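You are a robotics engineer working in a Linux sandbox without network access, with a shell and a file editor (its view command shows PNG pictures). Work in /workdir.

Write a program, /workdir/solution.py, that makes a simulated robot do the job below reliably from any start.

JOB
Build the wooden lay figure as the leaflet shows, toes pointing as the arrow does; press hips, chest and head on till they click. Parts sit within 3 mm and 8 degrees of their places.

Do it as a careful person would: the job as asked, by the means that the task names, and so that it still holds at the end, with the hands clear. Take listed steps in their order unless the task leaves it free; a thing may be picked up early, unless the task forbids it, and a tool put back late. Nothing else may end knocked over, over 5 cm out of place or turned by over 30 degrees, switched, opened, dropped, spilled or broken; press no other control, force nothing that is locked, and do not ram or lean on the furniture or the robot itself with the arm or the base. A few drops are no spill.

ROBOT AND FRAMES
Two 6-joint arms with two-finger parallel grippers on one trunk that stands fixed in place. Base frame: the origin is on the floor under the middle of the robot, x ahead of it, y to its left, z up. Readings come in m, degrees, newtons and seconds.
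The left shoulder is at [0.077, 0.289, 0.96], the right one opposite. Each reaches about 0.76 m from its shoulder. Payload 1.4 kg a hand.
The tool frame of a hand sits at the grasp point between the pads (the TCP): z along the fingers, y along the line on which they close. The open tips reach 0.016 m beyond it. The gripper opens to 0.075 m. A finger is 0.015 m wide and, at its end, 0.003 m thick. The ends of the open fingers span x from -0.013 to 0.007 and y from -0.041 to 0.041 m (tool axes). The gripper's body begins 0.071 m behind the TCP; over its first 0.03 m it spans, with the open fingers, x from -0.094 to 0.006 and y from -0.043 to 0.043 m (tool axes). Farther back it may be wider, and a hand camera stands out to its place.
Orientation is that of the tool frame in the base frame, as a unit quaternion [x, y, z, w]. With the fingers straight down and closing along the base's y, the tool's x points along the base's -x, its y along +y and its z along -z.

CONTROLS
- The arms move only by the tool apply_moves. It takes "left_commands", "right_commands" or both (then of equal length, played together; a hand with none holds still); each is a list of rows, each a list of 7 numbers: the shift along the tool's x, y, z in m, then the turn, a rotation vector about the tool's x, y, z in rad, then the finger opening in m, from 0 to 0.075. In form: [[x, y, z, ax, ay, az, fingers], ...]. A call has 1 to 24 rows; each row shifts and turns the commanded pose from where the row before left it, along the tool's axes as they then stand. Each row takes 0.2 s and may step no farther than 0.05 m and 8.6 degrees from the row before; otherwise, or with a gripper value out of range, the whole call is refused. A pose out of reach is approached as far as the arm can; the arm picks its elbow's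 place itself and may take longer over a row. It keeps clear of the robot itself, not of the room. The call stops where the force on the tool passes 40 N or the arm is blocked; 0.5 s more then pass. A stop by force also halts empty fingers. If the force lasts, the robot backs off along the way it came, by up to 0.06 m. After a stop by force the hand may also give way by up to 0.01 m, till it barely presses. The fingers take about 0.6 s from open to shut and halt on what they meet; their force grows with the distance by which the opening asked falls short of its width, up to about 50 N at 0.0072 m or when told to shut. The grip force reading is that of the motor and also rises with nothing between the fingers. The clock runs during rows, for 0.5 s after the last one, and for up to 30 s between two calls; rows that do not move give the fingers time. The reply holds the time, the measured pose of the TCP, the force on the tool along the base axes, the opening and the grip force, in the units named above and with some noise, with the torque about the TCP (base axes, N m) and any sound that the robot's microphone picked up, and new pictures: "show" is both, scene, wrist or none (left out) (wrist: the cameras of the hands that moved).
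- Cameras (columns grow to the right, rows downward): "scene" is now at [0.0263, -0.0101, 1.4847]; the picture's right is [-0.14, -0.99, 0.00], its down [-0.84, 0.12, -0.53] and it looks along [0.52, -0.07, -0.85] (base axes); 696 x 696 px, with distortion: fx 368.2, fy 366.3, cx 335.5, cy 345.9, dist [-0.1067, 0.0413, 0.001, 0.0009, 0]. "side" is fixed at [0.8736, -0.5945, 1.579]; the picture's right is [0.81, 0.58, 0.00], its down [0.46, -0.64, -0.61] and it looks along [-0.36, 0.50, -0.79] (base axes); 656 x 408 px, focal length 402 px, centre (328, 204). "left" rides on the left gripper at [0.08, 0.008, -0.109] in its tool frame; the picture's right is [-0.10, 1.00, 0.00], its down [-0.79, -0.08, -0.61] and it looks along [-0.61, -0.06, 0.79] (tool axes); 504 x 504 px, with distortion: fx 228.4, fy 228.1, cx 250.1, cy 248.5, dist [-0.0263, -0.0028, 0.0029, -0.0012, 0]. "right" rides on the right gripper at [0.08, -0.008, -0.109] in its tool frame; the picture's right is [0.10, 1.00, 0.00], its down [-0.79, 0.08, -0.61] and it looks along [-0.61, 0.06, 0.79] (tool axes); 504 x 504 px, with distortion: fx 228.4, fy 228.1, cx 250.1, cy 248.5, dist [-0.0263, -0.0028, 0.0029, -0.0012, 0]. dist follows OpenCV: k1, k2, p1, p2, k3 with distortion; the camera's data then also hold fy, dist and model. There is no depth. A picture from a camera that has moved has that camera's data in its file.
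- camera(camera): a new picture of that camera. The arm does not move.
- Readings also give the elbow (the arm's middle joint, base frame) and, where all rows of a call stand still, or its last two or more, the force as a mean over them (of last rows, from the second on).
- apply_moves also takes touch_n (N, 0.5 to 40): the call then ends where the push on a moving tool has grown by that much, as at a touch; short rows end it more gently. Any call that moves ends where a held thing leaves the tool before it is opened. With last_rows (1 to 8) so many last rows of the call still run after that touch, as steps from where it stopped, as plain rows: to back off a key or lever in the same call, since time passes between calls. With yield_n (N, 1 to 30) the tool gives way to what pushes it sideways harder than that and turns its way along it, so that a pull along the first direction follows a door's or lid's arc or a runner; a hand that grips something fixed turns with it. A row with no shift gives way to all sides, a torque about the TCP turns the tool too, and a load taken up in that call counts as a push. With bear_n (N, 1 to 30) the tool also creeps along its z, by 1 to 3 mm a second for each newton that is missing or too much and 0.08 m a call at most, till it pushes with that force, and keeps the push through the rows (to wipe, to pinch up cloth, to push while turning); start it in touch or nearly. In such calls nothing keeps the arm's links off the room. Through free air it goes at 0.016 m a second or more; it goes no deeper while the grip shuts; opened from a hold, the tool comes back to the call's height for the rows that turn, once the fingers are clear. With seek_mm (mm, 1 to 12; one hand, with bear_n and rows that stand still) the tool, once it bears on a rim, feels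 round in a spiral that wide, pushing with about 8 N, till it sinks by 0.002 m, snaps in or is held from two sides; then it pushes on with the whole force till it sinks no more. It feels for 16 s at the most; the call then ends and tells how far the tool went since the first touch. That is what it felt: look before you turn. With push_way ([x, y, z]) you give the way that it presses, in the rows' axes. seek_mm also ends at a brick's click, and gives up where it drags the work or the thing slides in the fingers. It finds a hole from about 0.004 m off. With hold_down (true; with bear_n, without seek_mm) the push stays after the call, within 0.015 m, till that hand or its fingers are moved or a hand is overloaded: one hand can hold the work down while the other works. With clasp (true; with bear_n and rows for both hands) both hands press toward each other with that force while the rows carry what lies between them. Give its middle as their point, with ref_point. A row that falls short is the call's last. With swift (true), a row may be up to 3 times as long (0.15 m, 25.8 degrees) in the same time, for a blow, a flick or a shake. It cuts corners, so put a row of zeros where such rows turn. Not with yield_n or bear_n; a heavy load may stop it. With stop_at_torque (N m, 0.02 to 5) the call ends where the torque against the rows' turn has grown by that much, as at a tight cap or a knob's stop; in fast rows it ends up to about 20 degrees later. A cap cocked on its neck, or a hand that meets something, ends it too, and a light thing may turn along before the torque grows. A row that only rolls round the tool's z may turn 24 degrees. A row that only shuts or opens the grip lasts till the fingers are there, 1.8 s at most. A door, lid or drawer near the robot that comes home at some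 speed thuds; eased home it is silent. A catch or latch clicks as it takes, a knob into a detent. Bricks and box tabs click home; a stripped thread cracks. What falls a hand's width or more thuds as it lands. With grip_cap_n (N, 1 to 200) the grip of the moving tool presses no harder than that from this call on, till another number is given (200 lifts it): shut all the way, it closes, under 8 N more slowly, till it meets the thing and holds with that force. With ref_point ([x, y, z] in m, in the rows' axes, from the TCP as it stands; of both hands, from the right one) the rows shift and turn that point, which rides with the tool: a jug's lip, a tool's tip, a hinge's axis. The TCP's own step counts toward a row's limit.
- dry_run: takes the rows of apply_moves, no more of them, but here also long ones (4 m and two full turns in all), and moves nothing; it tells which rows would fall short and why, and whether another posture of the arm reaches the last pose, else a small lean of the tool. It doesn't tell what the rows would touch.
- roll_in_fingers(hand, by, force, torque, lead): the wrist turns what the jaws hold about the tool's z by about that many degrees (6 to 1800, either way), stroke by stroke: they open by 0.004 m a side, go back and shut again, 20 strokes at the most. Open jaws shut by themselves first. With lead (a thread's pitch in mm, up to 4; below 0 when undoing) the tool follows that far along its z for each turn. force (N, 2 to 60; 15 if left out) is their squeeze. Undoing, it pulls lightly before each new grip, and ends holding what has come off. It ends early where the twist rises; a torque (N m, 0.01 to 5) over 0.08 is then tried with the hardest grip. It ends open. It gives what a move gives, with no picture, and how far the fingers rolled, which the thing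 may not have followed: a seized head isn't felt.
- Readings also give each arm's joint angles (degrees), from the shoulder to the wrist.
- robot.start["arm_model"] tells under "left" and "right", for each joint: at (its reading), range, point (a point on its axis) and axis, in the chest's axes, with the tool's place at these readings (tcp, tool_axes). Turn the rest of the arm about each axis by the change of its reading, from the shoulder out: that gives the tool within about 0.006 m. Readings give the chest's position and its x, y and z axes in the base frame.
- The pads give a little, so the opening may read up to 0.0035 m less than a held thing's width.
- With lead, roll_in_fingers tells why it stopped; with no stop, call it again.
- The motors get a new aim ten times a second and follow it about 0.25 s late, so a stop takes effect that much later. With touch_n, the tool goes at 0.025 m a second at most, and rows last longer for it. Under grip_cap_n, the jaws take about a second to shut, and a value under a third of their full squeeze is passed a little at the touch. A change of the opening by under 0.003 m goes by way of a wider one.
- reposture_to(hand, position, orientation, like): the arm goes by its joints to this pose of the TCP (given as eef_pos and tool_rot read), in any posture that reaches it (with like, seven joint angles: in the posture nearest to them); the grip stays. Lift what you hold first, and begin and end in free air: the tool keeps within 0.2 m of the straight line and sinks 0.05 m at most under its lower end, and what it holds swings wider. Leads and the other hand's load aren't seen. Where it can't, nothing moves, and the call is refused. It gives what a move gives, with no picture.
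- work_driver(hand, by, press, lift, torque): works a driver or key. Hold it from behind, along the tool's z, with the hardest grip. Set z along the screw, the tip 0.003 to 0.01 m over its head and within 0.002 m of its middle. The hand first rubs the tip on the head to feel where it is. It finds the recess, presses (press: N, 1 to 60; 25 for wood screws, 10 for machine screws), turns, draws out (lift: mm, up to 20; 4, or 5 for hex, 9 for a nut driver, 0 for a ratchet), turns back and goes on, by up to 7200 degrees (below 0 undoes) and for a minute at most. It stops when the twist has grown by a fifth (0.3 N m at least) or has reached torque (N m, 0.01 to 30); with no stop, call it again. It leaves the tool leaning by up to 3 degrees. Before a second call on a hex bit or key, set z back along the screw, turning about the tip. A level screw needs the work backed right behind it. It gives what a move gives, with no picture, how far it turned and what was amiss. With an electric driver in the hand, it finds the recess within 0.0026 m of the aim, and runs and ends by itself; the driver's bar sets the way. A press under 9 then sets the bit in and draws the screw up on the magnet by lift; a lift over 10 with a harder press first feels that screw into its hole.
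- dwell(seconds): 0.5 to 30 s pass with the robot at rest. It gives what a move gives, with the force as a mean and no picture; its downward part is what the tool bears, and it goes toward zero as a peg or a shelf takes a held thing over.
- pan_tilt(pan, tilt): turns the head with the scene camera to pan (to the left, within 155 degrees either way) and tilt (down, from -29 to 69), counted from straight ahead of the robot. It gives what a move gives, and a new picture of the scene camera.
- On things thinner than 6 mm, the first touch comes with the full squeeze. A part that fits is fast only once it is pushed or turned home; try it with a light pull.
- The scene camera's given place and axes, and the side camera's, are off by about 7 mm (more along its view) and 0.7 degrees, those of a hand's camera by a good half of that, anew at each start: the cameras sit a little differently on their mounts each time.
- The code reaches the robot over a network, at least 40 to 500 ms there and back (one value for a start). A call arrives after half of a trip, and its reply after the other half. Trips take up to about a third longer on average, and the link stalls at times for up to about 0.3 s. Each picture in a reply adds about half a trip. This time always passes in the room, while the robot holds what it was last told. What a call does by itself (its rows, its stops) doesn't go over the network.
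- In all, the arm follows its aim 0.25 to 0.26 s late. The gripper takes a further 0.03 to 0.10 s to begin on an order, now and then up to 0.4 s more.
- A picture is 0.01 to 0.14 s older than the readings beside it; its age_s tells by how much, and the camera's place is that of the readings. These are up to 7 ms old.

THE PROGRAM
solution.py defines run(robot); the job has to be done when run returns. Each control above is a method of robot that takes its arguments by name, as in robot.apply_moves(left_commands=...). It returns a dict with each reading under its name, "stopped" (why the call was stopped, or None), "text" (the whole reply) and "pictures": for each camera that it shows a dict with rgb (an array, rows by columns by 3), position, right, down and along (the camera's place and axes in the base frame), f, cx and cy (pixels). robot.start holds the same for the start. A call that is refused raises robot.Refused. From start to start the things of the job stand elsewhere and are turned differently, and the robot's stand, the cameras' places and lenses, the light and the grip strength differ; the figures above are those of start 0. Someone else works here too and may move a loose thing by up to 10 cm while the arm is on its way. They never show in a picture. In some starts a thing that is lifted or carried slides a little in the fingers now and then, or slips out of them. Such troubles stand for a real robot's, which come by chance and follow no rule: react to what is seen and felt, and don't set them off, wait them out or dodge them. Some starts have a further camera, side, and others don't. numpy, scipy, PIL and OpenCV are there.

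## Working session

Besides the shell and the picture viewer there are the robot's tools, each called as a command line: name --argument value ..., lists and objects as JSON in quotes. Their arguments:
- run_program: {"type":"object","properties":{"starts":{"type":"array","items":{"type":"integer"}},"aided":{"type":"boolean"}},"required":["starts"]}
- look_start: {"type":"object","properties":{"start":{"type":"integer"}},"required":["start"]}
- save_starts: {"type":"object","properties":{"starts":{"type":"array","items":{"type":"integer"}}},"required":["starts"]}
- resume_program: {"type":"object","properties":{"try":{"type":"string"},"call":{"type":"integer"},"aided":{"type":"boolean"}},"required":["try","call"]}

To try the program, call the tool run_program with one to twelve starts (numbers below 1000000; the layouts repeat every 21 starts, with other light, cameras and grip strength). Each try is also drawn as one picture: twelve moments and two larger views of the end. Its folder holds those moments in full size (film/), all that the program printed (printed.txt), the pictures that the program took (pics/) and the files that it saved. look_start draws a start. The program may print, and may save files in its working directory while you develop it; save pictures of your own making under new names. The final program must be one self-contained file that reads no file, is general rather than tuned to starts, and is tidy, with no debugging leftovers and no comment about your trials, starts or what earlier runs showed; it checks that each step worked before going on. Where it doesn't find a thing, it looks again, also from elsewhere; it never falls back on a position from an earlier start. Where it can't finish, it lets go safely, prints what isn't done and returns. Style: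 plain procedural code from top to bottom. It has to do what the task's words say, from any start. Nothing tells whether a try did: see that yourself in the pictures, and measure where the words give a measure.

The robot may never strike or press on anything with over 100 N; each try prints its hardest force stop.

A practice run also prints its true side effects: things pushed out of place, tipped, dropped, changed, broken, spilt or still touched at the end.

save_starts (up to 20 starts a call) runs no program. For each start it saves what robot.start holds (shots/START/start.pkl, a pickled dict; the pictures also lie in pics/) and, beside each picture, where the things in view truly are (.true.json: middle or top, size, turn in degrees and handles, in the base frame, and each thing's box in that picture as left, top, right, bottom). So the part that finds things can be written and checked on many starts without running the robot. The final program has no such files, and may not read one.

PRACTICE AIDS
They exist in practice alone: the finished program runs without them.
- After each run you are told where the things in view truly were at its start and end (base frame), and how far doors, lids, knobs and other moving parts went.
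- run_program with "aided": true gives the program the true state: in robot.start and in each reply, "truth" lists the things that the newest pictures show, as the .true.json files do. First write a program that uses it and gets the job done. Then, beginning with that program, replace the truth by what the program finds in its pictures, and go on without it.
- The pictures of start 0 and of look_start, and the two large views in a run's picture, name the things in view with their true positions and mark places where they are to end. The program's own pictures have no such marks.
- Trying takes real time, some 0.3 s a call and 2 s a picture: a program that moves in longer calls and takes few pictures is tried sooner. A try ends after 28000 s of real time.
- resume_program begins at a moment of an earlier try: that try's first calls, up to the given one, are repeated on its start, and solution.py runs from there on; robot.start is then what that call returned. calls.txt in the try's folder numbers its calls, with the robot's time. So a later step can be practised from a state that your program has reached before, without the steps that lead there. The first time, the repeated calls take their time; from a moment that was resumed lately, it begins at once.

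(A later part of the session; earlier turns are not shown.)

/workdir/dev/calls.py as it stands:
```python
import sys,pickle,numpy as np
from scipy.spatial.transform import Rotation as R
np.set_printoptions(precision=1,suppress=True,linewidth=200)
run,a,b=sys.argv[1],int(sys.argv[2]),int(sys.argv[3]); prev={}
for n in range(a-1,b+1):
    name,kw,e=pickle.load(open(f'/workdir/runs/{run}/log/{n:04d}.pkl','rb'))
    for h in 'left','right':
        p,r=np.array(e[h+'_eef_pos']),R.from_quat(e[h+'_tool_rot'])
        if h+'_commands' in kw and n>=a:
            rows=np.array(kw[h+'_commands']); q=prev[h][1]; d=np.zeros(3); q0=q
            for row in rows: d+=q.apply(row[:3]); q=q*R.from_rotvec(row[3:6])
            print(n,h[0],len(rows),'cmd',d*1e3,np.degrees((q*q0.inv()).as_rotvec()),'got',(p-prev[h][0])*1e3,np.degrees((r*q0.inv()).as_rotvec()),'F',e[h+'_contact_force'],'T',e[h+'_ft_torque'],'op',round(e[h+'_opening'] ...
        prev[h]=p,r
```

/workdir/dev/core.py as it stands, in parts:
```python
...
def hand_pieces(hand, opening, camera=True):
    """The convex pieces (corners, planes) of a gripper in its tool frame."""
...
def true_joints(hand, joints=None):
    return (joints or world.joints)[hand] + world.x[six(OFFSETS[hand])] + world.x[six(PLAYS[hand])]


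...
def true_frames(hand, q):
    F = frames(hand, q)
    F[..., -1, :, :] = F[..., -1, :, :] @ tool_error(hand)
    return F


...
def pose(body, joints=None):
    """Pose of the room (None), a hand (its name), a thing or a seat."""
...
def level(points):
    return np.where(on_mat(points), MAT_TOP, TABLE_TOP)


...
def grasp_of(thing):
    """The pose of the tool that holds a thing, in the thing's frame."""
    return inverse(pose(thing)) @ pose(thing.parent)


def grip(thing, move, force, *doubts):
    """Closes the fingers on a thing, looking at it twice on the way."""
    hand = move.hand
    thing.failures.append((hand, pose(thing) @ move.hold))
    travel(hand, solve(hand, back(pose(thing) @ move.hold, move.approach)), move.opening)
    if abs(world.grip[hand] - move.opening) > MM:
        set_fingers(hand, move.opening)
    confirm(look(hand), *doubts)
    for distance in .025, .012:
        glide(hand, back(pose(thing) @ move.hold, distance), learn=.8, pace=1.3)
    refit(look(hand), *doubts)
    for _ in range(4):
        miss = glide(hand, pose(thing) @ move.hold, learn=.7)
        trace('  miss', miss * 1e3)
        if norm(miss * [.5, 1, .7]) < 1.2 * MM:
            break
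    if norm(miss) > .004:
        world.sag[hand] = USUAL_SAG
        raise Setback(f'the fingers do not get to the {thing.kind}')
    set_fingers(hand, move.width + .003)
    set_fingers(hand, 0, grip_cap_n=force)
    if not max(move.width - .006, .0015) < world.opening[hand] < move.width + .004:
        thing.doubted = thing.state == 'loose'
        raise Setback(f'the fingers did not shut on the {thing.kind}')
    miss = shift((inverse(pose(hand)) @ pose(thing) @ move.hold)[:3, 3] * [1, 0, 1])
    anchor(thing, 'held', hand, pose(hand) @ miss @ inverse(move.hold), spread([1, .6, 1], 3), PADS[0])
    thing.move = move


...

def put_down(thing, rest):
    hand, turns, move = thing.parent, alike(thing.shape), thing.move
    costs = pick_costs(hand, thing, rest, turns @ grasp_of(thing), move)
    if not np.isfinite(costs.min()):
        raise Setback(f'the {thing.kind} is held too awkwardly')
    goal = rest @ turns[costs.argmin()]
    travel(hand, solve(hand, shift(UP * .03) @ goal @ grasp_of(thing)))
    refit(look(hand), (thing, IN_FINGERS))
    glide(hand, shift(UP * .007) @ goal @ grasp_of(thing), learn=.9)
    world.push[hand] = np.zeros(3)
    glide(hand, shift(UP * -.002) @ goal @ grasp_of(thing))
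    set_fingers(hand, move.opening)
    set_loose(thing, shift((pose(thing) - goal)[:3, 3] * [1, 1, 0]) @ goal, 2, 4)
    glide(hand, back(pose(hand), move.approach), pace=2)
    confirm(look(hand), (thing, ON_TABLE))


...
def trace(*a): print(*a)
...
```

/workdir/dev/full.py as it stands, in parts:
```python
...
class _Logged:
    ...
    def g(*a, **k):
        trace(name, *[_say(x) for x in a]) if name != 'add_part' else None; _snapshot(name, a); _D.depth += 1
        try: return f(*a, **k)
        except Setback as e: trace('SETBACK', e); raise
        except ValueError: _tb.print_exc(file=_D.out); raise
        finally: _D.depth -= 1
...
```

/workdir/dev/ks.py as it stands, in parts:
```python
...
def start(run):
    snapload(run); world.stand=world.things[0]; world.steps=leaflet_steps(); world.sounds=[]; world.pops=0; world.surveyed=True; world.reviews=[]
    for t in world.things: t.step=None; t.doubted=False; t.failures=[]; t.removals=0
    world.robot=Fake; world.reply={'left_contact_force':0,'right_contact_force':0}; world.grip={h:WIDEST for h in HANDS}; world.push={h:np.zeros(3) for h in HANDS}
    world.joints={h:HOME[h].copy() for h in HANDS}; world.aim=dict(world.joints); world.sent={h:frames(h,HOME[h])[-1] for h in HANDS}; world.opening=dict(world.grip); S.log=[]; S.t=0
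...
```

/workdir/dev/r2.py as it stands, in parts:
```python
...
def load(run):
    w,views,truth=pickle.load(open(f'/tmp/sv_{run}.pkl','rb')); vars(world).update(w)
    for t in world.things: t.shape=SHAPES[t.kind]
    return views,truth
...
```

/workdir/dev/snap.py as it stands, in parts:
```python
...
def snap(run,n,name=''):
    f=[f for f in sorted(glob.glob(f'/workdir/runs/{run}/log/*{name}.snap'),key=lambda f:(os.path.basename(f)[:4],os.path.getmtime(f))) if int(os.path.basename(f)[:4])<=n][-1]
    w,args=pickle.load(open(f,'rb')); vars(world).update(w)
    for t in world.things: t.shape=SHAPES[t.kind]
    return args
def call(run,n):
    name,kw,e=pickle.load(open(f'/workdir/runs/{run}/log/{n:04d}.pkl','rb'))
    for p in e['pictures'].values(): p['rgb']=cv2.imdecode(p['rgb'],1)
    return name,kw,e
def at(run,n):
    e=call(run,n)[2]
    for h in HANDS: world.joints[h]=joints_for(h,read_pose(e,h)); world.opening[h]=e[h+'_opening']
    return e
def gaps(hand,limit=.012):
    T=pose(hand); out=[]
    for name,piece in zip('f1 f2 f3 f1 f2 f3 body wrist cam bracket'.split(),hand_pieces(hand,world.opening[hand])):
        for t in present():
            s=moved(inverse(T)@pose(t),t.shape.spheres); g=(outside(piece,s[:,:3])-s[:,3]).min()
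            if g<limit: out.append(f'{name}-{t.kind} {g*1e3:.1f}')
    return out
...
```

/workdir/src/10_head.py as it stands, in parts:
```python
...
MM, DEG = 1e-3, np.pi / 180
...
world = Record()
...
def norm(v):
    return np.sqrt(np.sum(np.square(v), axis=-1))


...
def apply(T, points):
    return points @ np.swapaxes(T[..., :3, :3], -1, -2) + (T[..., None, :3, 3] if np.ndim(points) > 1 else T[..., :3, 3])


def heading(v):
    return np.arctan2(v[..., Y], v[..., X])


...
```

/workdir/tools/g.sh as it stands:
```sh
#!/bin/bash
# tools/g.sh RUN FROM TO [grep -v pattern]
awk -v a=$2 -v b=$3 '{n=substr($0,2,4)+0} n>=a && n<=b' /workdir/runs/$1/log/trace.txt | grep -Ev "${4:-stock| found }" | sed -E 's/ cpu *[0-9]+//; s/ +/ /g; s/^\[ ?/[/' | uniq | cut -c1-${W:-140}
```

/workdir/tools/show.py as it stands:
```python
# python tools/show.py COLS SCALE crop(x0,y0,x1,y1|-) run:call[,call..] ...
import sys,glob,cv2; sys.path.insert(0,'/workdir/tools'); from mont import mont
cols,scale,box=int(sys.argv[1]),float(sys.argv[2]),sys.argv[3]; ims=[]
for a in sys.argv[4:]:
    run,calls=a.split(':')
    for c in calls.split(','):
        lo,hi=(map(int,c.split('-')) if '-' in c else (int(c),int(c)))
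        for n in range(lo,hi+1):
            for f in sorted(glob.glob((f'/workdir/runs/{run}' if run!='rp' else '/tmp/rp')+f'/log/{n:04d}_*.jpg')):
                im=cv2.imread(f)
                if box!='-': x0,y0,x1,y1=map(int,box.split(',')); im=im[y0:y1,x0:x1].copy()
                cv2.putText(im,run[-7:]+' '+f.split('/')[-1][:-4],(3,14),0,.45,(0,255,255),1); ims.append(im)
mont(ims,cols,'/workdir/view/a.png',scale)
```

```bash
cd /tmp/rp; export OMP_NUM_THREADS=1; cat > /tmp/blk.py <<'EOF'
import sys,re; sys.path.insert(0,'/workdir/dev')
from snap import *
for f in sorted(glob.glob(f'/workdir/runs/{sys.argv[1]}*/log/trace.txt')):
    run=f.split('/')[-3]; L=open(f).read().split('\n')
    for i,l in enumerate(L):
        if 'SETBACK the fingers do not get' in l and 'SETBACK' not in L[i-1]:
            n=int(l[1:5]); name,kw,e=call(run,n); hand='left' if 'left_commands' in kw else 'right'
            snap(run,n,'recover'); at(run,n); F=true_frames(hand,true_joints(hand)); out=[]
            for nm,piece in zip('f1 f2 f3 F1 F2 F3 body wrist cam bracket'.split(),hand_pieces(hand,world.opening[hand])):
                P=apply(F[6],piece[0]); g=(P[:,2]-level(P)).min()
                if g<.015: out.append(f'{nm} {g*1e3:.0f}')
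            Fo,To=np.array(e[hand+'_contact_force']),np.array(e[hand+'_ft_torque'])
            lever=np.cross(Fo,To)/max(Fo@Fo,1e-6)
            print(run,n,l.split('the ')[-1],hand,L[i-1].split('miss')[-1],'tilt',round(np.degrees(np.arccos(-F[6][2,2]))),'camdown' if F[6][2,0]<0 else 'bodydown','F',Fo,'lever(tool)',F[6][:3,:3].T@lever*1e3,*out,gaps(hand,.007))
EOF
python /tmp/blk.py 032 | cut -c1-260; python /tmp/blk.py 028 | cut -c1-260
```

```text
032_start21 146 foot right  [-5.78 -0.59  0.36] tilt 53 camdown F [ 1.4  3.4 -0.6] lever(tool) [-11.28  -7.75  -4.64] f1 4 f2 12 F1 4 F2 12 []
032_start23 214 foot left  [ 0.23 -2.84 -3.39] tilt 21 bodydown F [-0.7  0.7  4.8] lever(tool) [-85.03   4.79 -17.52] f1 3 f2 12 F1 7 ['body-thigh 3.3', 'body-thigh -0.5']
032_start23 463 foot left  [  1.34   5.51 -13.82] tilt 44 bodydown F [ 0.8 -9.6 14.4] lever(tool) [-101.75  -61.2   -29.4 ] f1 9 f2 11 f3 13 F1 12 F2 14 body 6 ['wrist-stand 5.7']
032_start23 537 foot left  [ 2.08  1.98 -4.21] tilt 40 bodydown F [ 0.  -1.4  4.6] lever(tool) [-99.13 -56.07 -45.22] f1 4 f2 7 F1 7 F2 10 body 9 []
032_start29 396 knee right  [-4.21  0.92  0.55] tilt 53 camdown F [-1.  -1.1  2.3] lever(tool) [-12.04   6.16   4.26] f1 3 f2 11 F1 3 F2 11 []
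032_start29 412 knee right  [-4.49 -0.1  -0.81] tilt 52 camdown F [-0.5 -1.9  1.7] lever(tool) [ 3.13  0.94 -0.42] f1 4 f2 13 F1 4 F2 13 []
032_start29 821 forearm right  [21.24  1.77  2.45] tilt 55 camdown F [-5.4 -1.3  1.7] lever(tool) [-11.55  -2.56  -3.76] f1 1 f2 9 F1 1 F2 9 cam -2 bracket 13 ['f1-forearm 6.3', 'f2-forearm 7.0']
032_start31 310 knee right  [-4.47  0.68 -0.94] tilt 39 camdown F [0.5 0.9 3.2] lever(tool) [  3.73 -12.2   -8.7 ] f1 3 f2 14 F1 3 F2 14 ['f2-upper arm 3.8']
032_start32 134 foot right  [-4.71 -0.33  0.69] tilt 50 camdown F [-0.6 -1.7  1.6] lever(tool) [-14.29  -6.7    1.45] f1 3 f2 12 F1 3 F2 12 cam 14 []
032_start36 931 hand left  [12.36 29.88 12.74] tilt 108 camdown F [-0.7  2.   0.4] lever(tool) [ 23.11 -13.28 -21.27] ['f1-chest 5.0', 'f1-forearm 4.4', 'f1-hand 0.3']
032_start37 92 foot left  [ 6.49 -0.47  1.27] tilt 19 camdown F [-0.7  0.1  2.9] lever(tool) [-20.07  12.59   0.88] f1 1 f2 14 F1 -1 F2 12 []
032_start39 425 knee left  [-6.71  0.03  0.86] tilt 23 camdown F [ 0.5  1.  -0.1] lever(tool) [ -8.95  -0.83 -13.46] f1 2 f2 15 F1 2 F2 15 []
032_start39 641 waist right  [-0.84  0.94 -3.91] tilt 30 camdown F [-1.2  4.1  8.2] lever(tool) [  2.72 -30.19   3.92] f1 -3 f2 9 F1 -3 F2 9 []
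032_start40 298 knee right  [-5.99  0.68  0.72] tilt 53 camdown F [1.4 3.2 0.2] lever(tool) [5.43 8.65 0.18] f1 4 f2 12 F1 5 F2 13 []
028_start10 295 knee right  [-4.31  1.27 -0.81] tilt 39 camdown F [1.7 1.3 3.8] lever(tool) [ 3.26  5.15 -7.19] f1 3 f2 14 F1 3 F2 14 ['f2-upper arm 4.3']
028_start17 79 foot left  [-3.85 -1.18  0.18] tilt 50 camdown F [ 0.5 -0.7  1.6] lever(tool) [ -0.65  23.08 -15.73] f1 3 f2 12 F1 3 F2 11 []
028_start8 296 knee right  [-5.2   0.64 -0.41] tilt 53 camdown F [1.5 3.3 0.9] lever(tool) [-12.64   8.03 -17.09] f1 5 f2 13 F1 5 F2 13 []
```

```bash
cd /workdir; W=170 tools/g.sh 032_start36 868 940 "stock| found |recover|CAUGHT"; cd /tmp/rp; python /workdir/dev/calls.py 032_start36 922 943 | cut -c1-200
```

```text
[869 2063s] fit l hand 36/1.00
[872 2070s] fit l hand 44/0.91
[873 2073s] miss [-0.41 -0.35 0.32]
[877 2080s] fit l hand 16/1.00 open 12.2
[877 2080s] thread hand@[0.46, -0.22, 0.761] lean0 hand seat [0.464, 0.069, 1.052]
[880 2091s] fit l+r hand 30/0.73 stand 0/0.00 hips 313/0.87 chest 285/0.85 head 54/0.70 open 12.2
[884 2100s] fit l+r hand 30/0.83 stand 0/0.00 hips 324/0.92 chest 288/0.91 head 47/0.85 open 12.3
[885 2104s] aim [-1.89 1.02 0.56] [0. 0. 0.]
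[886 2106s] aim [-1.1 0.64 1.54] [0. 0. 0.]
[887 2107s] aim [-0.98 0.18 1.79] [0. 0. 0.]
[888 2109s] aim [ 0.08 -0.88 2.28] [0. 0. 0.]
[889 2111s] lower [ 7.64 0.39 -0.08 10.6 ] [0.8, 1.3, 1.3]
[890 2113s] lower [ 2. 1.2 -0.82 5.13] [1.8, 0.9, 1.0]
[891 2114s] fit l+r hand 29/0.83 stand 0/0.00 hips 330/0.95 chest 287/0.95 head 47/0.89 open 12.3
[891 2114s] mouth [ 0.48 0. -5.12]
[891 2114s] seat hand@[0.464, 0.071, 1.057] lean23 hand seat [0.464, 0.069, 1.052] 
[892 2118s] lower [ 0. -0.25 0.39 -0.52] [1.6, -0.1, 0.4]
[895 2123s] fit l+r hand 51/0.88 stand 0/0.00 hips 371/0.92 chest 332/0.91 head 52/0.85
[895 2123s] seated hand [-0.76 1.44]
[895 2123s] inspect hand seat [0.464, 0.069, 1.052]
[900 2141s] fit l+r hand 57/1.00 stand 0/0.00
[900 2141s] seated hand [-1.6 3.11]
[900 2141s] inspect foot seat [0.465, 0.013, 0.759]
[905 2160s] fit l+r foot 41/0.95 stand 122/0.97
[905 2160s] seated foot [-0.23 1.76]
[905 2160s] inspect foot seat [0.466, -0.023, 0.759]
[910 2180s] fit l+r foot 41/0.95 stand 125/0.98
[910 2180s] seated foot [-0.4 -0.56]
[910 2180s] inspect hand seat [0.463, 0.07, 1.052]
[915 2199s] fit l+r hand 55/1.00 stand 0/0.00
[915 2199s] seated hand [-1.4 4.1]
[915 2199s] inspect hand seat [0.468, -0.078, 1.052]
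[920 2216s] fit l+r hand 54/0.98 stand 0/0.00
[920 2216s] seated hand [-1.42 8.57]
[920 2216s] mend hand seat [0.469, -0.078, 1.052]
[923 2227s] turn [67.43 67.97 64.18 55.31 52.46 50.76 51.78 53.73 57.57 62.69 66.67 67.79 74.82 75.08 77.79 73.15 70.99 70.47]
[923 2227s] fit l hand 28/0.75 stand 0/0.00
[926 2234s] turn [23.42 24.33 31.05 40.92 51.32 59.36 64.78 69.75 68.01 63.94 53.64 47.55 40.45 32.9 30.42 27.02 26.23 23.97]
[926 2234s] fit l hand 27/0.89 stand 0/0.00
[928 2238s] miss [ 9.72 31.25 12.33]
[929 2240s] miss [12.17 30.51 12.22]
[930 2242s] miss [12.36 29.88 12.74]
[931 2243s] miss [12.36 29.88 12.74]
[931 2243s] SETBACK the fingers do not get to the hand
[932 2243s] ['heard: pop'] None
[934 2252s] SETBACK the left arm did not arrive
[934 2252s] end; real 3263 MB 245
922 l 10 cmd [ 75.8 -51.5 -35.4] [ 15.  -52.5   7.6] got [ 77.6 -51.2 -35.4] [ 14.8 -52.6   7. ] F [1.4, 0.0, 3.0] T [0.02, 0.07, -0.07] op 28.6 
923 l 1 cmd [0. 0. 0.] [0. 0. 0.] got [0.1 0.1 0.5] [-0.  -0.2  0.1] F [0.5, 0.0, 0.3] T [0.0, 0.02, 0.0] op 28.6 
924 l 10 cmd [25.  -7.8  4.9] [-0.   0.8 -1.5] got [23.2 -7.7  2.2] [ 0.2  0.9 -1.1] F [-1.5, 0.6, 0.2] T [-0.01, 0.01, 0.04] op 28.6 
925 l 9 cmd [17.8 -1.4  1.9] [0.  0.9 0. ] got [16.9 -1.4  2. ] [-0.2  0.7 -0.3] F [-1.8, 2.0, 0.0] T [0.02, -0.02, 0.05] op 28.6 
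926 l 1 cmd [0. 0. 0.] [0. 0. 0.] got [-0.1  0.   0.2] [-0.  -0.   0.2] F [-1.2, 0.8, 0.3] T [0.02, -0.01, 0.01] op 28.6 
927 l 24 cmd [-37.3  78.2  20.3] [ -0.3 -39.2  57.1] got [-4.6 17.2  4.5] [ 1.2 -8.1 13.1] F [1.0, 0.8, 0.1] T [0.08, 0.06, 0.03] op 28.6 
928 l 1 cmd [0.2 0.3 0.1] [ 0.  -0.2  0.3] got [0.8 0.1 0.7] [-0.  -0.1 -0. ] F [0.2, 1.2, 0.1] T [0.11, 0.03, 0.0] op 28.6 
929 l 14 cmd [  2.   26.3 -20.2] [ 1.5 -2.3  6. ] got [ 0.9  1.4 -1.9] [0.6 0.2 0.7] F [0.4, 0.2, 0.0] T [0.08, 0.06, -0.01] op 28.6 
930 l 6 cmd [ 2.   0.2 -1. ] [ 0.1 -0.1  0.3] got [0.8 0.2 0.1] [-0.1  0.   0.2] F [-0.5, 1.4, 0.1] T [0.06, 0.03, -0.01] op 28.6 
931 l 3 cmd [0. 0. 0.] [0. 0. 0.] got [0. 0. 0.] [0. 0. 0.] F [-0.7, 2.0, 0.4] T [0.06, 0.04, -0.02] op 28.6 
932 l 24 cmd [-21.9  -2.2 -42.2] [ 14.5  71.8 -68.1] got [-21.8  -3.1 -37.6] [ 13.9  70.2 -68.3] F [3.7, -3.2, 1.3] T [0.08, 0.01, 0.03] op 74.6 pop
933 l 24 cmd [292.4 318.1 -19.1] [39.9 15.2 73.6] got [-60.9  72.2 -15.1] [  7.1  20.9 -11.1] F [-0.4, -2.0, 4.8] T [-0.11, -0.29, -0.08] op 74.5 
934 l 3 cmd [75.  58.3 -0.7] [-4.4  7.9 -5. ] got [-0.9  2.1 -0.2] [-0.3  0.9  0.2] F [-2.7, -2.0, 6.0] T [-0.09, -0.31, -0.03] op 74.6 Traceback (most recent call last):
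  File "/workdir/dev/calls.py", line 6, in <module>
    name,kw,e=pickle.load(open(f'/workdir/runs/{run}/log/{n:04d}.pkl','rb'))
                          ~~~~^^^^^^^^^^^^^^^^^^^^^^^^^^^^^^^^^^^^^^^^^^^^^
FileNotFoundError: [Errno 2] No such file or directory: '/workdir/runs/032_start36/log/0935.pkl'
```

```bash
cd /workdir; python tools/show.py 4 0.45 - 032_start36:915-935
```

```text
(no output)
```

View /workdir/view/a.png

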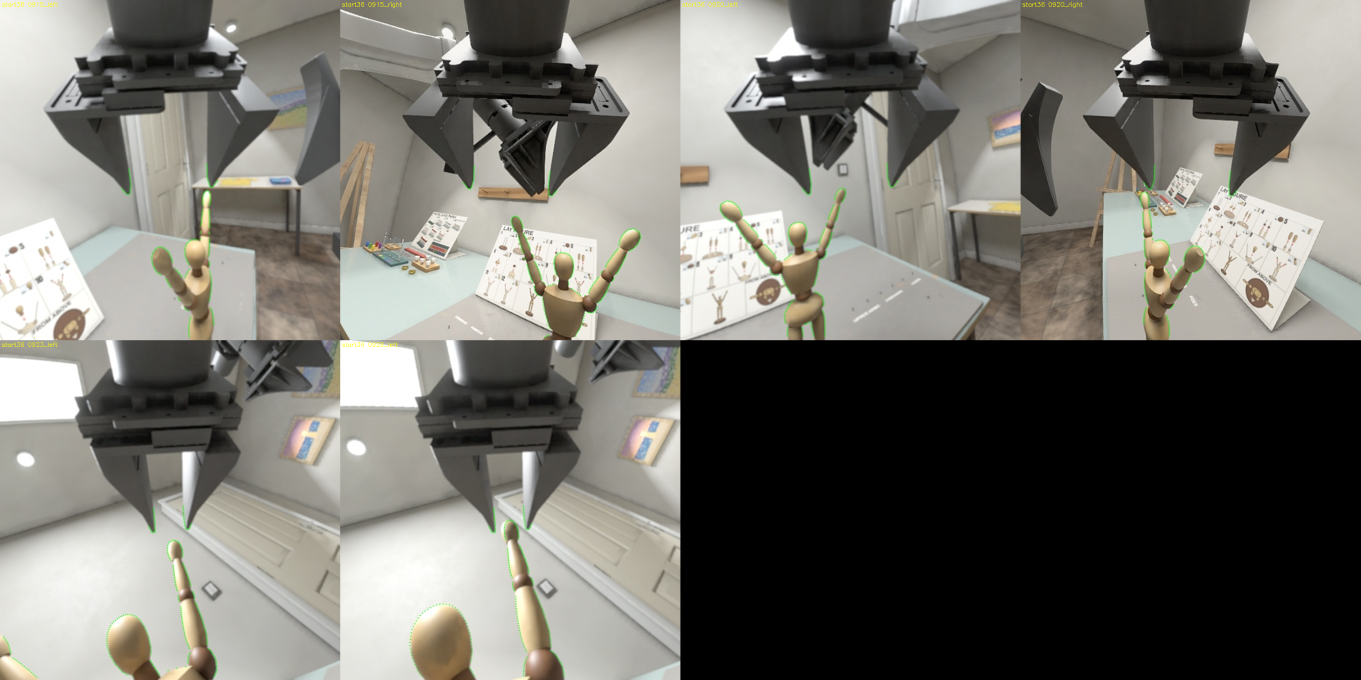

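```bash
cd /workdir; for r in 21 29 31 32 33 34 36 39; do echo "== $r"; grep -E "seated hand|inspect hand|mend hand|pick hand|thread hand|pop| turn " runs/032_start$r/log/trace.txt | sed -E 's/ cpu *[0-9]+//; s/ +/ /g; s/^\[ ?/[/; s/hand@\[[^]]*\] lean[0-9]+//; s/turn \[.*/TURN/; s/ [0-9]+s\]//; s/hand seat \[[0-9.]+, (-?[0-9.]+),.*/y\1/; s/seated hand/S/' | tr '\n' ' '; echo; done; cat runs/032_start31/printed.txt | head -5; ls runs/032_start31
```

```text
== 21
[784 pick  right cost 7.0 tilt 52 REST [806 pick  right cost 2.1 tilt 45 [816 thread  y-0.063 [832 S [-1.01 -0.24] [832 inspect y-0.064 [837 S [-1.27 1.98] [837 pick  right cost 7.3 tilt 52 REST [859 pick  left cost 1.8 tilt 30 [870 thread  y0.083 [887 S [-0.9 1.36] [887 inspect y0.084 [892 S [-1.35 0.52] 
== 29
[877 pick  right cost 1.7 tilt 38 [888 thread  y-0.057 [920 TURN [920 S [-1.34 1.09] [920 inspect y-0.057 [925 S [-1.75 5.91] [925 pick  right cost 11.1 tilt 0 REST [944 pick  left cost 11.0 tilt 52 [956 thread  y0.089 [972 S [-0.87 -0.45] [972 inspect y0.089 [977 S [-1.25 -1.27] 
== 31
[736 pick  right cost 1.9 tilt 38 [747 thread  y-0.073 [811 ['heard: pop'] None [814 S [-1.15 -1.99] [827 inspect y-0.072 [833 S [-1.71 -5.31] [833 pick  right cost 6.5 tilt 8 REST [855 pick  left cost 1.8 tilt 38 [868 thread  y0.075 [900 TURN [900 S [3.72 1.05] [900 inspect y0.072 [905 S [ 2.63 -6.43] [905 mend y0.073 [915 ['heard: pop'] None [919 TURN [919 S [-0.85 11.14] [939 inspect y0.073 [945 S [-1.34 22.27] [945 mend y0.073 [948 TURN [959 TURN [959 inspect y0.075 [963 S [-1.41 2.98] [976 inspect y0.075 [981 S [-1.58 5.43] [981 inspect y-0.072 [986 S [-1.62 -8.06] [986 mend y-0.072 [989 TURN [992 TURN [996 ['heard: pop'] None [1000 TURN [1014 inspect y-0.072 [1019 S [-2.08 -8.85] [1019 mend y-0.072 [1032 S [-1.12 0.26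] [1032 inspect y-0.072 [1036 S [-1.56 -5.5 ] [1046 inspect y0.075 [1051 S [-1.28 6.31] [1051 inspect y-0.072 [1056 S [-1.25 -6.74] [1056 mend y-0.072 [1071 inspect y-0.073 [1075 S [-1.36 1.82] 
== 32
[742 pick  right cost 2.2 tilt 30 [754 thread  y-0.078 [770 S [-1.07 -1.36] [770 inspect y-0.077 [775 S [-1.63 2.19] [775 pick  right cost 6.3 tilt 0 REST [793 pick  left cost 1.7 tilt 38 [806 thread  y0.068 [819 ['heard: pop'] None [836 S [-1.6 0.28] [850 inspect y0.067 [855 S [-2.1 -0.31] [868 inspect y0.068 [874 S [-2.02 -0.02] [874 inspect y-0.078 [879 S [-1.76 0.48] 
== 33
[700 ['heard: pop'] None [768 pick  right cost 2.0 tilt 38 [779 thread  y-0.07 [808 S [-1.25 1.38] [808 inspect y-0.069 [813 S [-1.45 2.42] [813 pick  right cost 6.8 tilt 49 REST [834 pick  left cost 2.2 tilt 38 [845 thread  y0.077 [875 S [-1.28 0.58] [875 inspect y0.078 [880 S [-1.43 1.43] [885 TURN [891 inspect y-0.069 [897 S [-1.64 -0.03] [897 inspect y0.077 [902 S [-1.68 1.82] 
== 34
[625 pick  right cost 1.7 tilt 38 [636 thread  y-0.069 [652 TURN [652 S [-1.44 -0.43] [652 inspect y-0.068 [657 S [-1.76 5.42] [657 pick  right cost 6.7 tilt 38 REST [677 pick  left cost 1.7 tilt 38 [692 thread  y0.078 [723 TURN [723 S [-0.79 1.66] [723 inspect y0.076 [728 S [-1.56 -9.12] [728 mend y0.077 [744 inspect y0.077 [748 S [-1.43 0.7 ] 
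== 36
[764 pick  right cost 2.6 tilt 45 [775 thread  y-0.079 [790 S [-1.21 2.06] [790 inspect y-0.078 [795 S [-1.35 8.93] [795 mend y-0.078 [798 TURN [804 ['heard: pop'] None [809 TURN [809 S [0.01 3.17] [822 inspect y-0.078 [826 S [-1.37 15.53] [826 mend y-0.078 [840 TURN [840 S [-0.6 1.33] [840 inspect y-0.078 [844 S [-0.91 8.74] [844 pick  right cost 6.7 tilt 30 REST [865 pick  left cost 2.0 tilt 45 [877 thread  y0.069 [895 S [-0.76 1.44] [895 inspect y0.069 [900 S [-1.6 3.11] [910 inspect y0.07 [915 S [-1.4 4.1] [915 inspect y-0.078 [920 S [-1.42 8.57] [920 mend y-0.078 [923 TURN [926 TURN [932 ['heard: pop'] None 
== 39
[155 pick  right cost 1.3 tilt 8 REST [894 pick  right cost 2.0 tilt 30 [905 thread  y-0.07 [921 S [-1.16 0.23] [921 inspect y-0.069 [926 S [-1.67 2.8 ] [926 pick  right cost 6.5 tilt 45 REST [945 pick  left cost 1.7 tilt 22 [956 thread  y0.077 [972 S [-2. 1.43] [972 inspect y0.076 [977 S [-2.21 1.48] 
Setback: the fingers do not get to the knee
The figure is built.
calls.txt
film
film.png
log
pics
printed.txt
solution.py
```

```bash
cd /tmp/rp; export OMP_NUM_THREADS=1; cat /workdir/dev/feet.py | head -40; ls /workdir/runs/032_start21/ /workdir/runs/032_start21/pics | head -20; head -c 600 /workdir/runs/032_start21/calls.txt; python - <<'EOF'
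import pickle
name,kw,e=pickle.load(open('/workdir/runs/032_start21/log/0000.pkl','rb')); print(e.keys())
EOF
ls /workdir/shots | head -50
```

```text
import sys,glob,re,numpy as np
kind=sys.argv[1]
for f in sorted(sum([glob.glob(f'/workdir/runs/{p}*/log/trace.txt') for p in sys.argv[2:]],[])):
    L=open(f).read().split('\n'); pick=''; mend=False
    for i,l in enumerate(L):
        b=re.sub(r'^\[[^\]]*\]\s*','',l)
        if b.startswith(f'pick {kind}'): pick=' '.join(b.split()[-5:]); mend=False
        if b.startswith(f'mend {kind}'): mend=True
        if b.startswith(f'seat {kind}'):
            low='';res=[]
            for m in L[i+1:i+30]:
                c=re.sub(r'^\[[^\]]*\]\s*','',m)
                if c.startswith('lower'): low=re.sub(r'\s+',' ',c[6:])
                if c.startswith(f'seated {kind}'): res.append(re.sub(r'\s+',' ',c[len(kind)+7:]))
                if c.startswith(('pick','mend','press','recover')): break
            print(f.split('/')[3][1:].replace('_start','_'),l[1:5],'MEND' if mend else pick,'|',low,'|',*res)
/workdir/runs/032_start21/:
calls.txt
film
film.png
log
pics
printed.txt
solution.py

/workdir/runs/032_start21/pics:
000_left.json
000_left.png
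000_right.json
000_right.png
000_scene.json
000_scene.png
000_side.json
000_side.png
006_scene.json
006_scene.png
1 0.8 s reposture_to
2 1.6 s reposture_to
3 4.2 s apply_moves
4 6.5 s apply_moves
5 7.7 s pan_tilt
6 8.6 s apply_moves
7 12.7 s apply_moves
8 13.5 s apply_moves
9 16.4 s apply_moves
10 17.2 s apply_moves
11 19.2 s apply_moves
12 20.0 s apply_moves
13 22.0 s apply_moves
14 22.8 s apply_moves
15 24.8 s apply_moves
16 25.6 s apply_moves
17 29.6 s apply_moves
18 32.2 s apply_moves
19 33.0 s apply_moves
20 35.4 s apply_moves
21 36.2 s apply_moves
22 38.1 s apply_moves
23 38.8 s apply_moves
24 40.7 s apply_moves
25 41.5 s apply_moves
26 43.7 s apply_moves
27 44.5 s apply_moves
28 74.2 s apply_moves
dict_keys(['stopped', 'text', 'time', 'left_eef_pos', 'left_tool_rot', 'left_contact_force', 'left_ft_torque', 'left_opening', 'left_finger_force', 'left_joint angles', 'left_elbow', 'right_eef_pos', 'right_tool_rot', 'right_contact_force', 'right_ft_torque', 'right_opening', 'right_finger_force', 'right_joint angles', 'right_elbow', 'chest position', 'chest axes', 'head pan, tilt', 'arm_model', 'pictures'])
0
1
10
11
12
13
14
15
16
17
18
19
2
3
4
5
6
7
8
9
```

```bash
cd /tmp/rp; export OMP_NUM_THREADS=1; cat > /tmp/hy.py <<'EOF'
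import sys,re,json; sys.path.insert(0,'/workdir/dev')
from snap import *
for f in sorted(sum([glob.glob(f'/workdir/runs/{p}*/log/trace.txt') for p in sys.argv[1:]],[])):
    run=f.split('/')[-3]; L=open(f).read().split('\n'); k=int(run.split('start')[1])%21
    truth=[t for t in pickle.load(open(f'/workdir/shots/{k}/start.pkl','rb')).get('truth',[])] or [t for g in glob.glob(f'/workdir/shots/{k}/pics/*.true.json') for t in (lambda j:j if isinstance(j,list) else j['things'])(json.load(open(g)))]
    truth=[t for t in truth if 'hand' in t['name']]
    for i,l in enumerate(L):
        if re.search(r'\]\s+pick hand',l):
            n=int(l[1:5]); thing,move=snap(run,n,'pick'); p=pose(thing); y0=heading(p[:2,0])/DEG
            t=min(truth,key=lambda t:norm(np.array(t['centre'][:2])-p[:2,3])); ok=norm(np.array(t['centre'][:2])-p[:2,3])<.025
            nxt=[m for m in L[i+1:i+14] if re.search(r'\]\s+(thread|put_down) hand',m)]
            if not nxt: continue
            m=int(nxt[0][1:5]); a=snap(run,m,'thread' if 'thread' in nxt[0] else 'put_down'); th=a[0]; y1=heading(pose(th)[:2,0])/DEG; g=grasp_of(th)
            ops=[]
            for c in range(n,m+1):
                name,kw,e=call(run,c)
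                if kw.get('grip_cap_n'): at(run,c); T=pose(move.hand); yt=heading(T[:2,1])/DEG-90; op=e[move.hand+'_opening']
            res=[re.sub(r'.*\[(.*)\]',r'\1',x).split()[-1] for x in L[i:i+75] if 'seated hand' in x][:2] if 'thread' in nxt[0] else 'rest'
            w=lambda a:round((a+90)%180-90,1)
            print(run,n,move.hand[0],'tilt',round(np.degrees(np.arccos(-move.hold[2,2]))),f'op {op*1e3:.1f}',*(('survey',w(y0-t['yaw']),'tool-true',w(yt-t['yaw'])) if ok else ('tool-rest',w(yt-y0))),'inhand',w(heading(g[:2,1])/DEG-90),res)
EOF
python /tmp/hy.py 032 028 026
```

```text
026_start0 793 r tilt 49 op 13.2 survey 3.2 tool-true 33.3 inhand 29.8 rest
026_start0 946 l tilt 45 op 15.8 tool-rest 76.5 inhand 74.5 ['0.74', '2.46']
026_start2 685 r tilt 30 op 16.8 tool-rest 90.0 inhand 90.0 ['-1.79', '-0.52']
026_start2 718 l tilt 55 op 13.5 survey 1.4 tool-true 31.4 inhand 29.2 ['-0.85', '-1.08']
026_start3 630 l tilt 49 op 16.6 survey 0.3 tool-true -89.8 inhand 90.0 ['-0.55', '-3.3']
026_start3 662 r tilt 49 op 16.6 survey 4.2 tool-true 78.8 inhand 75.0 ['-1.25', '0.47']
026_start4 750 l tilt 49 op 17.2 survey 2.0 tool-true -88.1 inhand -89.8 ['-3.19', '-21.09']
026_start5 631 r tilt 49 op 16.7 survey -3.1 tool-true 86.7 inhand 90.0 ['2.52', '4.22']
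026_start5 721 l tilt 55 op 13.2 survey 3.7 tool-true -56.8 inhand -44.3 []
026_start6 706 r tilt 38 op 16.5 survey -0.1 tool-true -74.9 inhand -75.0 ['0.04', '-0.01']
026_start6 738 r tilt 30 op 12.0 survey 0.1 tool-true 15.5 inhand 13.7 rest
026_start6 757 l tilt 49 op 16.9 tool-rest 88.6 inhand 89.8 ['0.05', '1.21']
026_start7 761 r tilt 38 op 16.0 survey -11.8 tool-true 64.0 inhand 73.9 ['2.53', '12.03']
026_start7 814 l tilt 55 op 15.4 survey -1.5 tool-true -61.6 inhand -60.3 ['-0.1', '-3.6']
026_start9 707 r tilt 49 op 16.3 survey -4.3 tool-true -79.5 inhand -74.6 ['-2.53', '-8.23']
028_start10 727 r tilt 15 op 15.4 survey -2.9 tool-true 57.3 inhand 59.4 rest
028_start10 752 l tilt 52 op 12.2 tool-rest -0.1 inhand 0.4 ['-0.24', '2.05']
028_start10 784 r tilt 49 op 15.3 survey 2.6 tool-true -57.0 inhand -59.5 []
028_start10 866 r tilt 52 op 16.1 tool-rest 72.9 inhand 74.7 ['2.04', '5.52']
028_start11 706 r tilt 30 op 12.0 survey 2.0 tool-true 2.6 inhand -0.2 ['-1.41', '0.08']
028_start11 737 r tilt 0 op 16.7 survey 2.2 tool-true 76.4 inhand 74.6 rest
028_start11 759 l tilt 52 op 12.0 tool-rest -0.3 inhand 0.5 ['-0.51', '-4.83']
028_start12 658 r tilt 38 op 12.1 survey 2.6 tool-true 2.8 inhand 0.0 ['-0.19', '0.05']
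028_start12 690 r tilt 49 op 15.7 survey 1.0 tool-true -58.9 inhand -60.1 rest
028_start12 713 r tilt 49 op 16.2 tool-rest -74.8 inhand -74.6 rest
028_start12 735 r tilt 49 op 16.2 tool-rest -74.8 inhand -75.1 rest
028_start13 932 r tilt 49 op 12.9 survey -1.8 tool-true 28.3 inhand 29.4 rest
028_start13 957 l tilt 15 op 12.0 tool-rest -0.1 inhand -0.1 ['0.41', '-0.77']
028_start13 997 r tilt 52 op 15.5 survey 2.0 tool-true 61.7 inhand 60.4 ['-1.01', '2.48']
028_start14 664 r tilt 30 op 12.0 survey 1.3 tool-true 0.9 inhand 0.7 ['-0.4']
028_start14 866 r tilt 49 op 16.1 survey 0.1 tool-true 74.8 inhand 75.0 rest
028_start17 650 r tilt 38 op 11.8 survey 3.1 tool-true 3.2 inhand 0.4 []
028_start18 122 r tilt 38 op 13.5 survey -2.6 tool-true -32.9 inhand -31.0 rest
028_start18 816 r tilt 38 op 12.1 tool-rest -0.1 inhand -0.1 ['1.89', '2.']
028_start18 846 r tilt 30 op 16.9 survey -1.0 tool-true 88.8 inhand 89.7 rest
028_start18 864 r tilt 38 op 11.6 tool-rest 0.1 inhand -0.1 rest
028_start18 881 l tilt 30 op 12.1 tool-rest 2.1 inhand -1.2 []
028_start18 904 l tilt 30 op 11.6 tool-rest 0.6 inhand -0.3 []
028_start18 926 l tilt 30 op 12.0 tool-rest 0.1 inhand -1.3 []
032_start21 784 r tilt 52 op 13.2 survey 4.5 tool-true 34.3 inhand 30.2 rest
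032_start21 806 r tilt 45 op 11.9 tool-rest 0.1 inhand -0.1 ['-0.24', '1.98']
032_start21 837 r tilt 52 op 15.8 survey 2.6 tool-true 62.8 inhand 59.8 rest
032_start21 859 l tilt 30 op 12.0 tool-rest -0.4 inhand 0.1 ['1.36', '0.52']
032_start29 877 r tilt 38 op 11.7 survey -0.5 tool-true -0.1 inhand 0.1 ['1.09', '5.91']
032_start29 925 r tilt 0 op 15.4 survey 4.3 tool-true -56.5 inhand -58.6 rest
032_start29 944 l tilt 52 op 16.1 tool-rest 73.9 inhand 74.7 ['-0.45', '-1.27']
032_start31 736 r tilt 38 op 11.9 survey 2.5 tool-true 2.4 inhand 0.0 ['-1.99', '-5.31']
032_start31 833 r tilt 8 op 15.6 survey -2.1 tool-true 57.0 inhand 59.4 rest
032_start31 855 l tilt 38 op 12.2 tool-rest 0.6 inhand 0.0 ['1.05', '-6.43']
032_start32 742 r tilt 30 op 12.1 survey -0.4 tool-true -0.0 inhand 0.3 ['-1.36', '2.19']
032_start32 775 r tilt 0 op 16.3 survey 0.1 tool-true 75.1 inhand 74.5 rest
032_start32 793 l tilt 38 op 12.1 tool-rest 0.8 inhand -0.1 ['0.28', '-0.31']
032_start33 768 r tilt 38 op 11.9 survey 2.9 tool-true 3.2 inhand 0.0 ['1.38', '2.42']
032_start33 813 r tilt 49 op 13.3 survey -1.2 tool-true -31.4 inhand -29.5 rest
032_start33 834 l tilt 38 op 12.2 tool-rest -1.4 inhand -0.2 ['0.58', '1.43']
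032_start34 625 r tilt 38 op 12.0 survey 0.0 tool-true 0.3 inhand 0.3 ['-0.43', '5.42']
032_start34 657 r tilt 38 op 13.4 survey 1.5 tool-true 31.6 inhand 29.4 rest
032_start34 677 l tilt 38 op 11.9 tool-rest 0.3 inhand 0.3 ['1.66', '-9.12']
032_start36 764 r tilt 45 op 12.0 survey -7.1 tool-true -7.3 inhand -0.3 ['2.06', '8.93']
032_start36 844 r tilt 30 op 15.2 survey -0.8 tool-true 59.2 inhand 59.5 rest
032_start36 865 l tilt 45 op 12.2 tool-rest -0.4 inhand 0.2 ['1.44', '3.11']
032_start39 155 r tilt 8 op 15.3 survey -1.8 tool-true 58.6 inhand 59.8 rest
032_start39 894 r tilt 30 op 12.2 tool-rest 0.4 inhand -0.2 ['0.23', '2.8']
032_start39 926 r tilt 45 op 16.9 survey -1.5 tool-true 88.5 inhand -89.9 rest
032_start39 945 l tilt 22 op 11.8 tool-rest -0.2 inhand -0.4 ['1.43', '1.48']
032_start40 829 r tilt 38 op 11.6 survey -3.8 tool-true -3.5 inhand -0.3 []
```

```bash
cd /workdir; for a in "31 905 919" "31 986 1000" "36 795 809" "34 728 744"; do set -- $a; W=110 tools/g.sh 032_start$1 $2 $3 "stock| found |recover|CAUGHT| turn "; python dev/calls.py 032_start$1 $(($2+7)) $(($3-2)) | sed -E 's/ +/ /g' | cut -c1-150; done
```

```text
[905 2176s] fit l+r hand 63/0.94 stand 0/0.00
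[905 2176s] seated hand [ 2.63 -6.43]
[905 2176s] mend hand seat [0.416, 0.073, 1.052]
[908 2189s] fit r hand 35/1.00 stand 0/0.00
[911 2196s] fit r hand 42/0.93 stand 0/0.00
[912 2199s] miss [-0.76 -0.04 -0.59]
[915 2202s] ['heard: pop'] None
[915 2206s] seat hand@[0.415, 0.077, 1.054] lean28 hand seat [0.415, 0.073, 1.052] 
[916 2208s] lower [ 0. -2.03 0.1 0.85] [1.6, 1.4, 1.3]
[919 2213s] fit l+r hand 32/1.00 stand 0/0.00 hips 156/0.99 chest 156/0.99 head 34/1.00
[919 2213s] seated hand [-0.85 11.14]
[919 2213s] press hips seat [0.415, -0.0, 0.89]
[919 2213s] press with right [ 0.07 90. 65. 9.28]
912 r 10 cmd [ 0.3 10.6 -9.4] [0.1 0.5 0.3] got [ 0.5 10.7 -9.2] [0. 0.5 0.2] F [-2.7, -2.3, -1.6] T [0.06, 0.0, 0.02] op 26.0 
913 r 1 cmd [0. 0. 0.] [0. 0. 0.] got [ 0.9 0.6 -2.2] [-0.2 0.1 0.1] F [1.5, 0.5, 1.3] T [-0.03, 0.0, 0.01] op 17.1 
914 r 1 cmd [0. 0. 0.] [0. 0. 0.] got [-0.1 0.1 -0.2] [-0.1 0.1 -0.1] F [0.4, 0.0, -0.4] T [0.01, 0.0, 0.02] op 11.9 
915 r 15 cmd [ 0.8 -0.6 -1.9] [3.2 2.6 6.3] got [-1. 0.2 -1.9] [3.1 2.8 6.4] F [6.0, 4.3, 2.6] T [-0.07, 0.05, -0.05] op 11.9 pop
916 r 6 cmd [ 0.3 -2.1 -2.6] [ 0. -0.2 -0.1] got [ 1.4 -1.1 -2.1] [ 0.3 -0.3 0. ] F [1.6, 1.4, 1.3] T [-0.03, -0.03, -0.05] op 11.9 
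917 r 1 cmd [0. 0. 0.] [0. 0. 0.] got [-0.3 -0.3 -1.3] [-0.2 0.2 -0.1] F [2.3, 1.2, 1.1] T [-0.04, 0.04, 0.0] op 24.0 
[986 2425s] fit l+r hand 47/1.00 stand 0/0.00
[986 2425s] seated hand [-1.62 -8.06]
[986 2425s] mend hand seat [0.418, -0.072, 1.052]
[989 2436s] fit r hand 17/0.65 stand 0/0.00
[992 2443s] fit r hand 29/0.66 stand 0/0.00
[993 2447s] miss [-2.12 2.02 -1.16]
[994 2449s] miss [-0.52 -0.77 1.07]
[996 2450s] ['heard: pop'] None
[997 2457s] seat hand@[0.422, -0.071, 1.049] lean28 hand seat [0.418, -0.072, 1.052] 
[1000 2462s] fit l+r hand 24/0.12 stand 0/0.00 hips 135/0.84 chest 98/0.78 head 8/1.00
[1000 2462s] press hips seat [0.412, 0.001, 0.89]
[1000 2462s] press with right [ 0.07 90. 65. 9.14]
993 r 15 cmd [ 0.1 8.7 -3.8] [ 0.5 -10.4 19.6] got [-1. 8.1 -2. ] [ 0.2 -10.5 19. ] F [-1.1, 0.7, -1.2] T [-0.02, 0.02, -0.01] op 27.2 
994 r 6 cmd [ 1.9 1.6 -0.1] [ 0.5 -0.4 0.2] got [ 2.6 2.1 -2. ] [ 0.4 -0. 0.4] F [-2.1, -0.1, -2.0] T [-0.01, 0.0, 0.01] op 27.2 
995 r 1 cmd [0. 0. 0.] [ 0. -0. -0.] got [ 0.6 -0.3 0.2] [-0. 0.1 -0.1] F [-1.3, -0.2, -0.4] T [0.03, 0.02, 0.01] op 18.0 
996 r 1 cmd [0. 0. 0.] [0. 0. 0.] got [ 1. 0.2 -0.7] [-0. -0.4 -0.1] F [1.3, -0.4, 1.1] T [-0.04, 0.0, 0.02] op 12.3 pop
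997 r 19 cmd [ 2.4 0.7 -1. ] [ -1.2 6.7 -11.5] got [ 1.7 0.2 -1. ] [ -1. 6.9 -10.9] F [0.9, 0.7, 0.3] T [0.0, 0.03, -0.03] op 12.2 
998 r 1 cmd [0. 0. 0.] [0. 0. 0.] got [-0.1 -0.3 -0.9] [-0. 0.1 -0.1] F [0.1, -0.2, 1.0] T [0.01, 0.0, -0.03] op 24.3 
[795 1868s] fit l+r hand 55/1.00 stand 0/0.00
[795 1868s] seated hand [-1.35 8.93]
[795 1868s] mend hand seat [0.469, -0.078, 1.052]
[798 1878s] fit l hand 29/0.76 stand 0/0.00
[801 1885s] fit l hand 34/0.94 stand 0/0.00
[802 1888s] miss [-0.5 0.69 -1.32]
[804 1889s] ['heard: pop'] None
[805 1895s] seat hand@[0.469, -0.077, 1.053] lean28 hand seat [0.468, -0.077, 1.052] 
[806 1897s] lower [ 0. 0.71 -0.99 1.35] [-0.4, 1.2, -0.1]
[809 1902s] fit l+r hand 33/0.76 stand 0/0.00 hips 208/0.96 chest 208/0.96 head 50/1.00
[809 1902s] seated hand [0.01 3.17]
[809 1902s] press hips seat [0.467, -0.004, 0.889]
[809 1902s] press with left [ 0.07 90. 65. 9.04]
802 l 9 cmd [ 7.6 -7.4 -3.7] [-0.1 -1.2 1.2] got [ 7.9 -6.1 -2.9] [-0.1 -1. 0.9] F [-1.0, 1.6, -0.3] T [0.0, 0.01, -0.02] op 28.0 
803 l 1 cmd [0. 0. 0.] [0. 0. 0.] got [ 1.2 -0.9 1. ] [-0.2 -0.5 0.4] F [-0.7, -0.1, 0.1] T [0.06, 0.0, -0.01] op 18.9 
804 l 1 cmd [0. 0. 0.] [0. 0. 0.] got [ 0.4 -1. 0.7] [-0. 0. -0.3] F [-0.3, 0.6, 0.1] T [-0.03, -0.03, 0.03] op 12.0 pop
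805 l 17 cmd [ 2. -0.4 2.3] [-1.4 6.9 -7.7] got [ 0.4 -0.4 1.1] [-1.1 6.9 -7.5] F [-1.3, 0.1, -1.2] T [-0.03, -0.01, 0.01] op 12.0 
806 l 5 cmd [-2. -0.4 0.3] [ 0.2 -0.3 -0.3] got [-0.4 -0.4 0.1] [ 0. -0.1 0.1] F [-0.4, 1.2, -0.1] T [0.01, 0.02, 0.04] op 12.0 
807 l 1 cmd [0. 0. 0.] [0. 0. 0.] got [-0.3 -0.2 0.1] [-0.1 0.1 -0.1] F [0.3, -0.6, 0.3] T [0.0, 0.0, 0.0] op 27.2 
[728 1898s] fit l+r hand 40/1.00 stand 0/0.00
[728 1898s] seated hand [-1.56 -9.12]
[728 1898s] mend hand seat [0.416, 0.077, 1.052]
[732 1914s] fit l hand 0/0.00 stand 42/1.00
[735 1921s] fit l hand 9/1.00 stand 27/1.00
[736 1925s] miss [ 3.15 0.77 -1.54]
[737 1927s] miss [ 1.49 -0.78 -1.38]
[738 1929s] miss [ 0.72 -0.3 0.09]
[741 1937s] seat hand@[0.416, 0.076, 1.05] lean28 hand seat [0.416, 0.076, 1.052] 
[744 1942s] fit l+r hand 0/0.00 stand 21/1.00 hips 117/0.95 chest 105/0.94 head 16/1.00
[744 1942s] inspect hand seat [0.416, 0.077, 1.052]
735 l 1 cmd [0. 0. 0.] [0. 0. 0.] got [0. 0. 0.] [0. 0. 0.] F [0.7, 1.3, 0.3] T [0.01, -0.01, -0.02] op 25.5 
736 l 10 cmd [ -0.7 -12.7 -4.4] [-0.3 -0.8 -1.7] got [ -2.5 -13.2 -1.3] [-0.4 -0.7 -1.6] F [-0.9, 0.3, -0.5] T [0.0, 0.0, 0.0] op 25.5 
737 l 6 cmd [ 1.2 0.4 -2.6] [ 0.2 -0. 0.1] got [ 1.8 0.5 -1.4] [-0. -0.1 0.1] F [-3.2, -0.5, -0.9] T [0.03, -0.01, 0.02] op 25.5 
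738 l 5 cmd [-0.8 -0.1 -1.5] [0.2 0.2 0.1] got [-0.4 -0.8 -1.6] [ 0. 0.2 -0.2] F [-1.1, 0.2, -0.8] T [0.0, 0.02, -0.01] op 25.5 
739 l 1 cmd [0. 0. 0.] [0. 0. 0.] got [ 0.3 0.3 -2.4] [0.2 0.1 0.2] F [-0.3, 1.3, 0.7] T [0.02, -0.02, -0.01] op 17.3 
740 l 1 cmd [0. 0. 0.] [0. 0. 0.] got [-0.1 -0.1 0.8] [0. 0. 0.] F [0.9, 0.3, -0.3] T [-0.03, 0.03, 0.02] op 12.1 
741 l 17 cmd [-2.2 -0. 2. ] [0.9 6.2 9.3] got [-1.2 -0.9 2.2] [0.8 5.9 9. ] F [1.2, 0.3, 0.4] T [0.0, -0.01, 0.03] op 12.1 
742 l 1 cmd [0. 0. 0.] [0. 0. 0.] got [ 0. 0.4 -0.2] [ 0. 0.1 -0.1] F [0.5, 0.4, 0.0] T [0.02, -0.02, 0.01] op 24.0 
```

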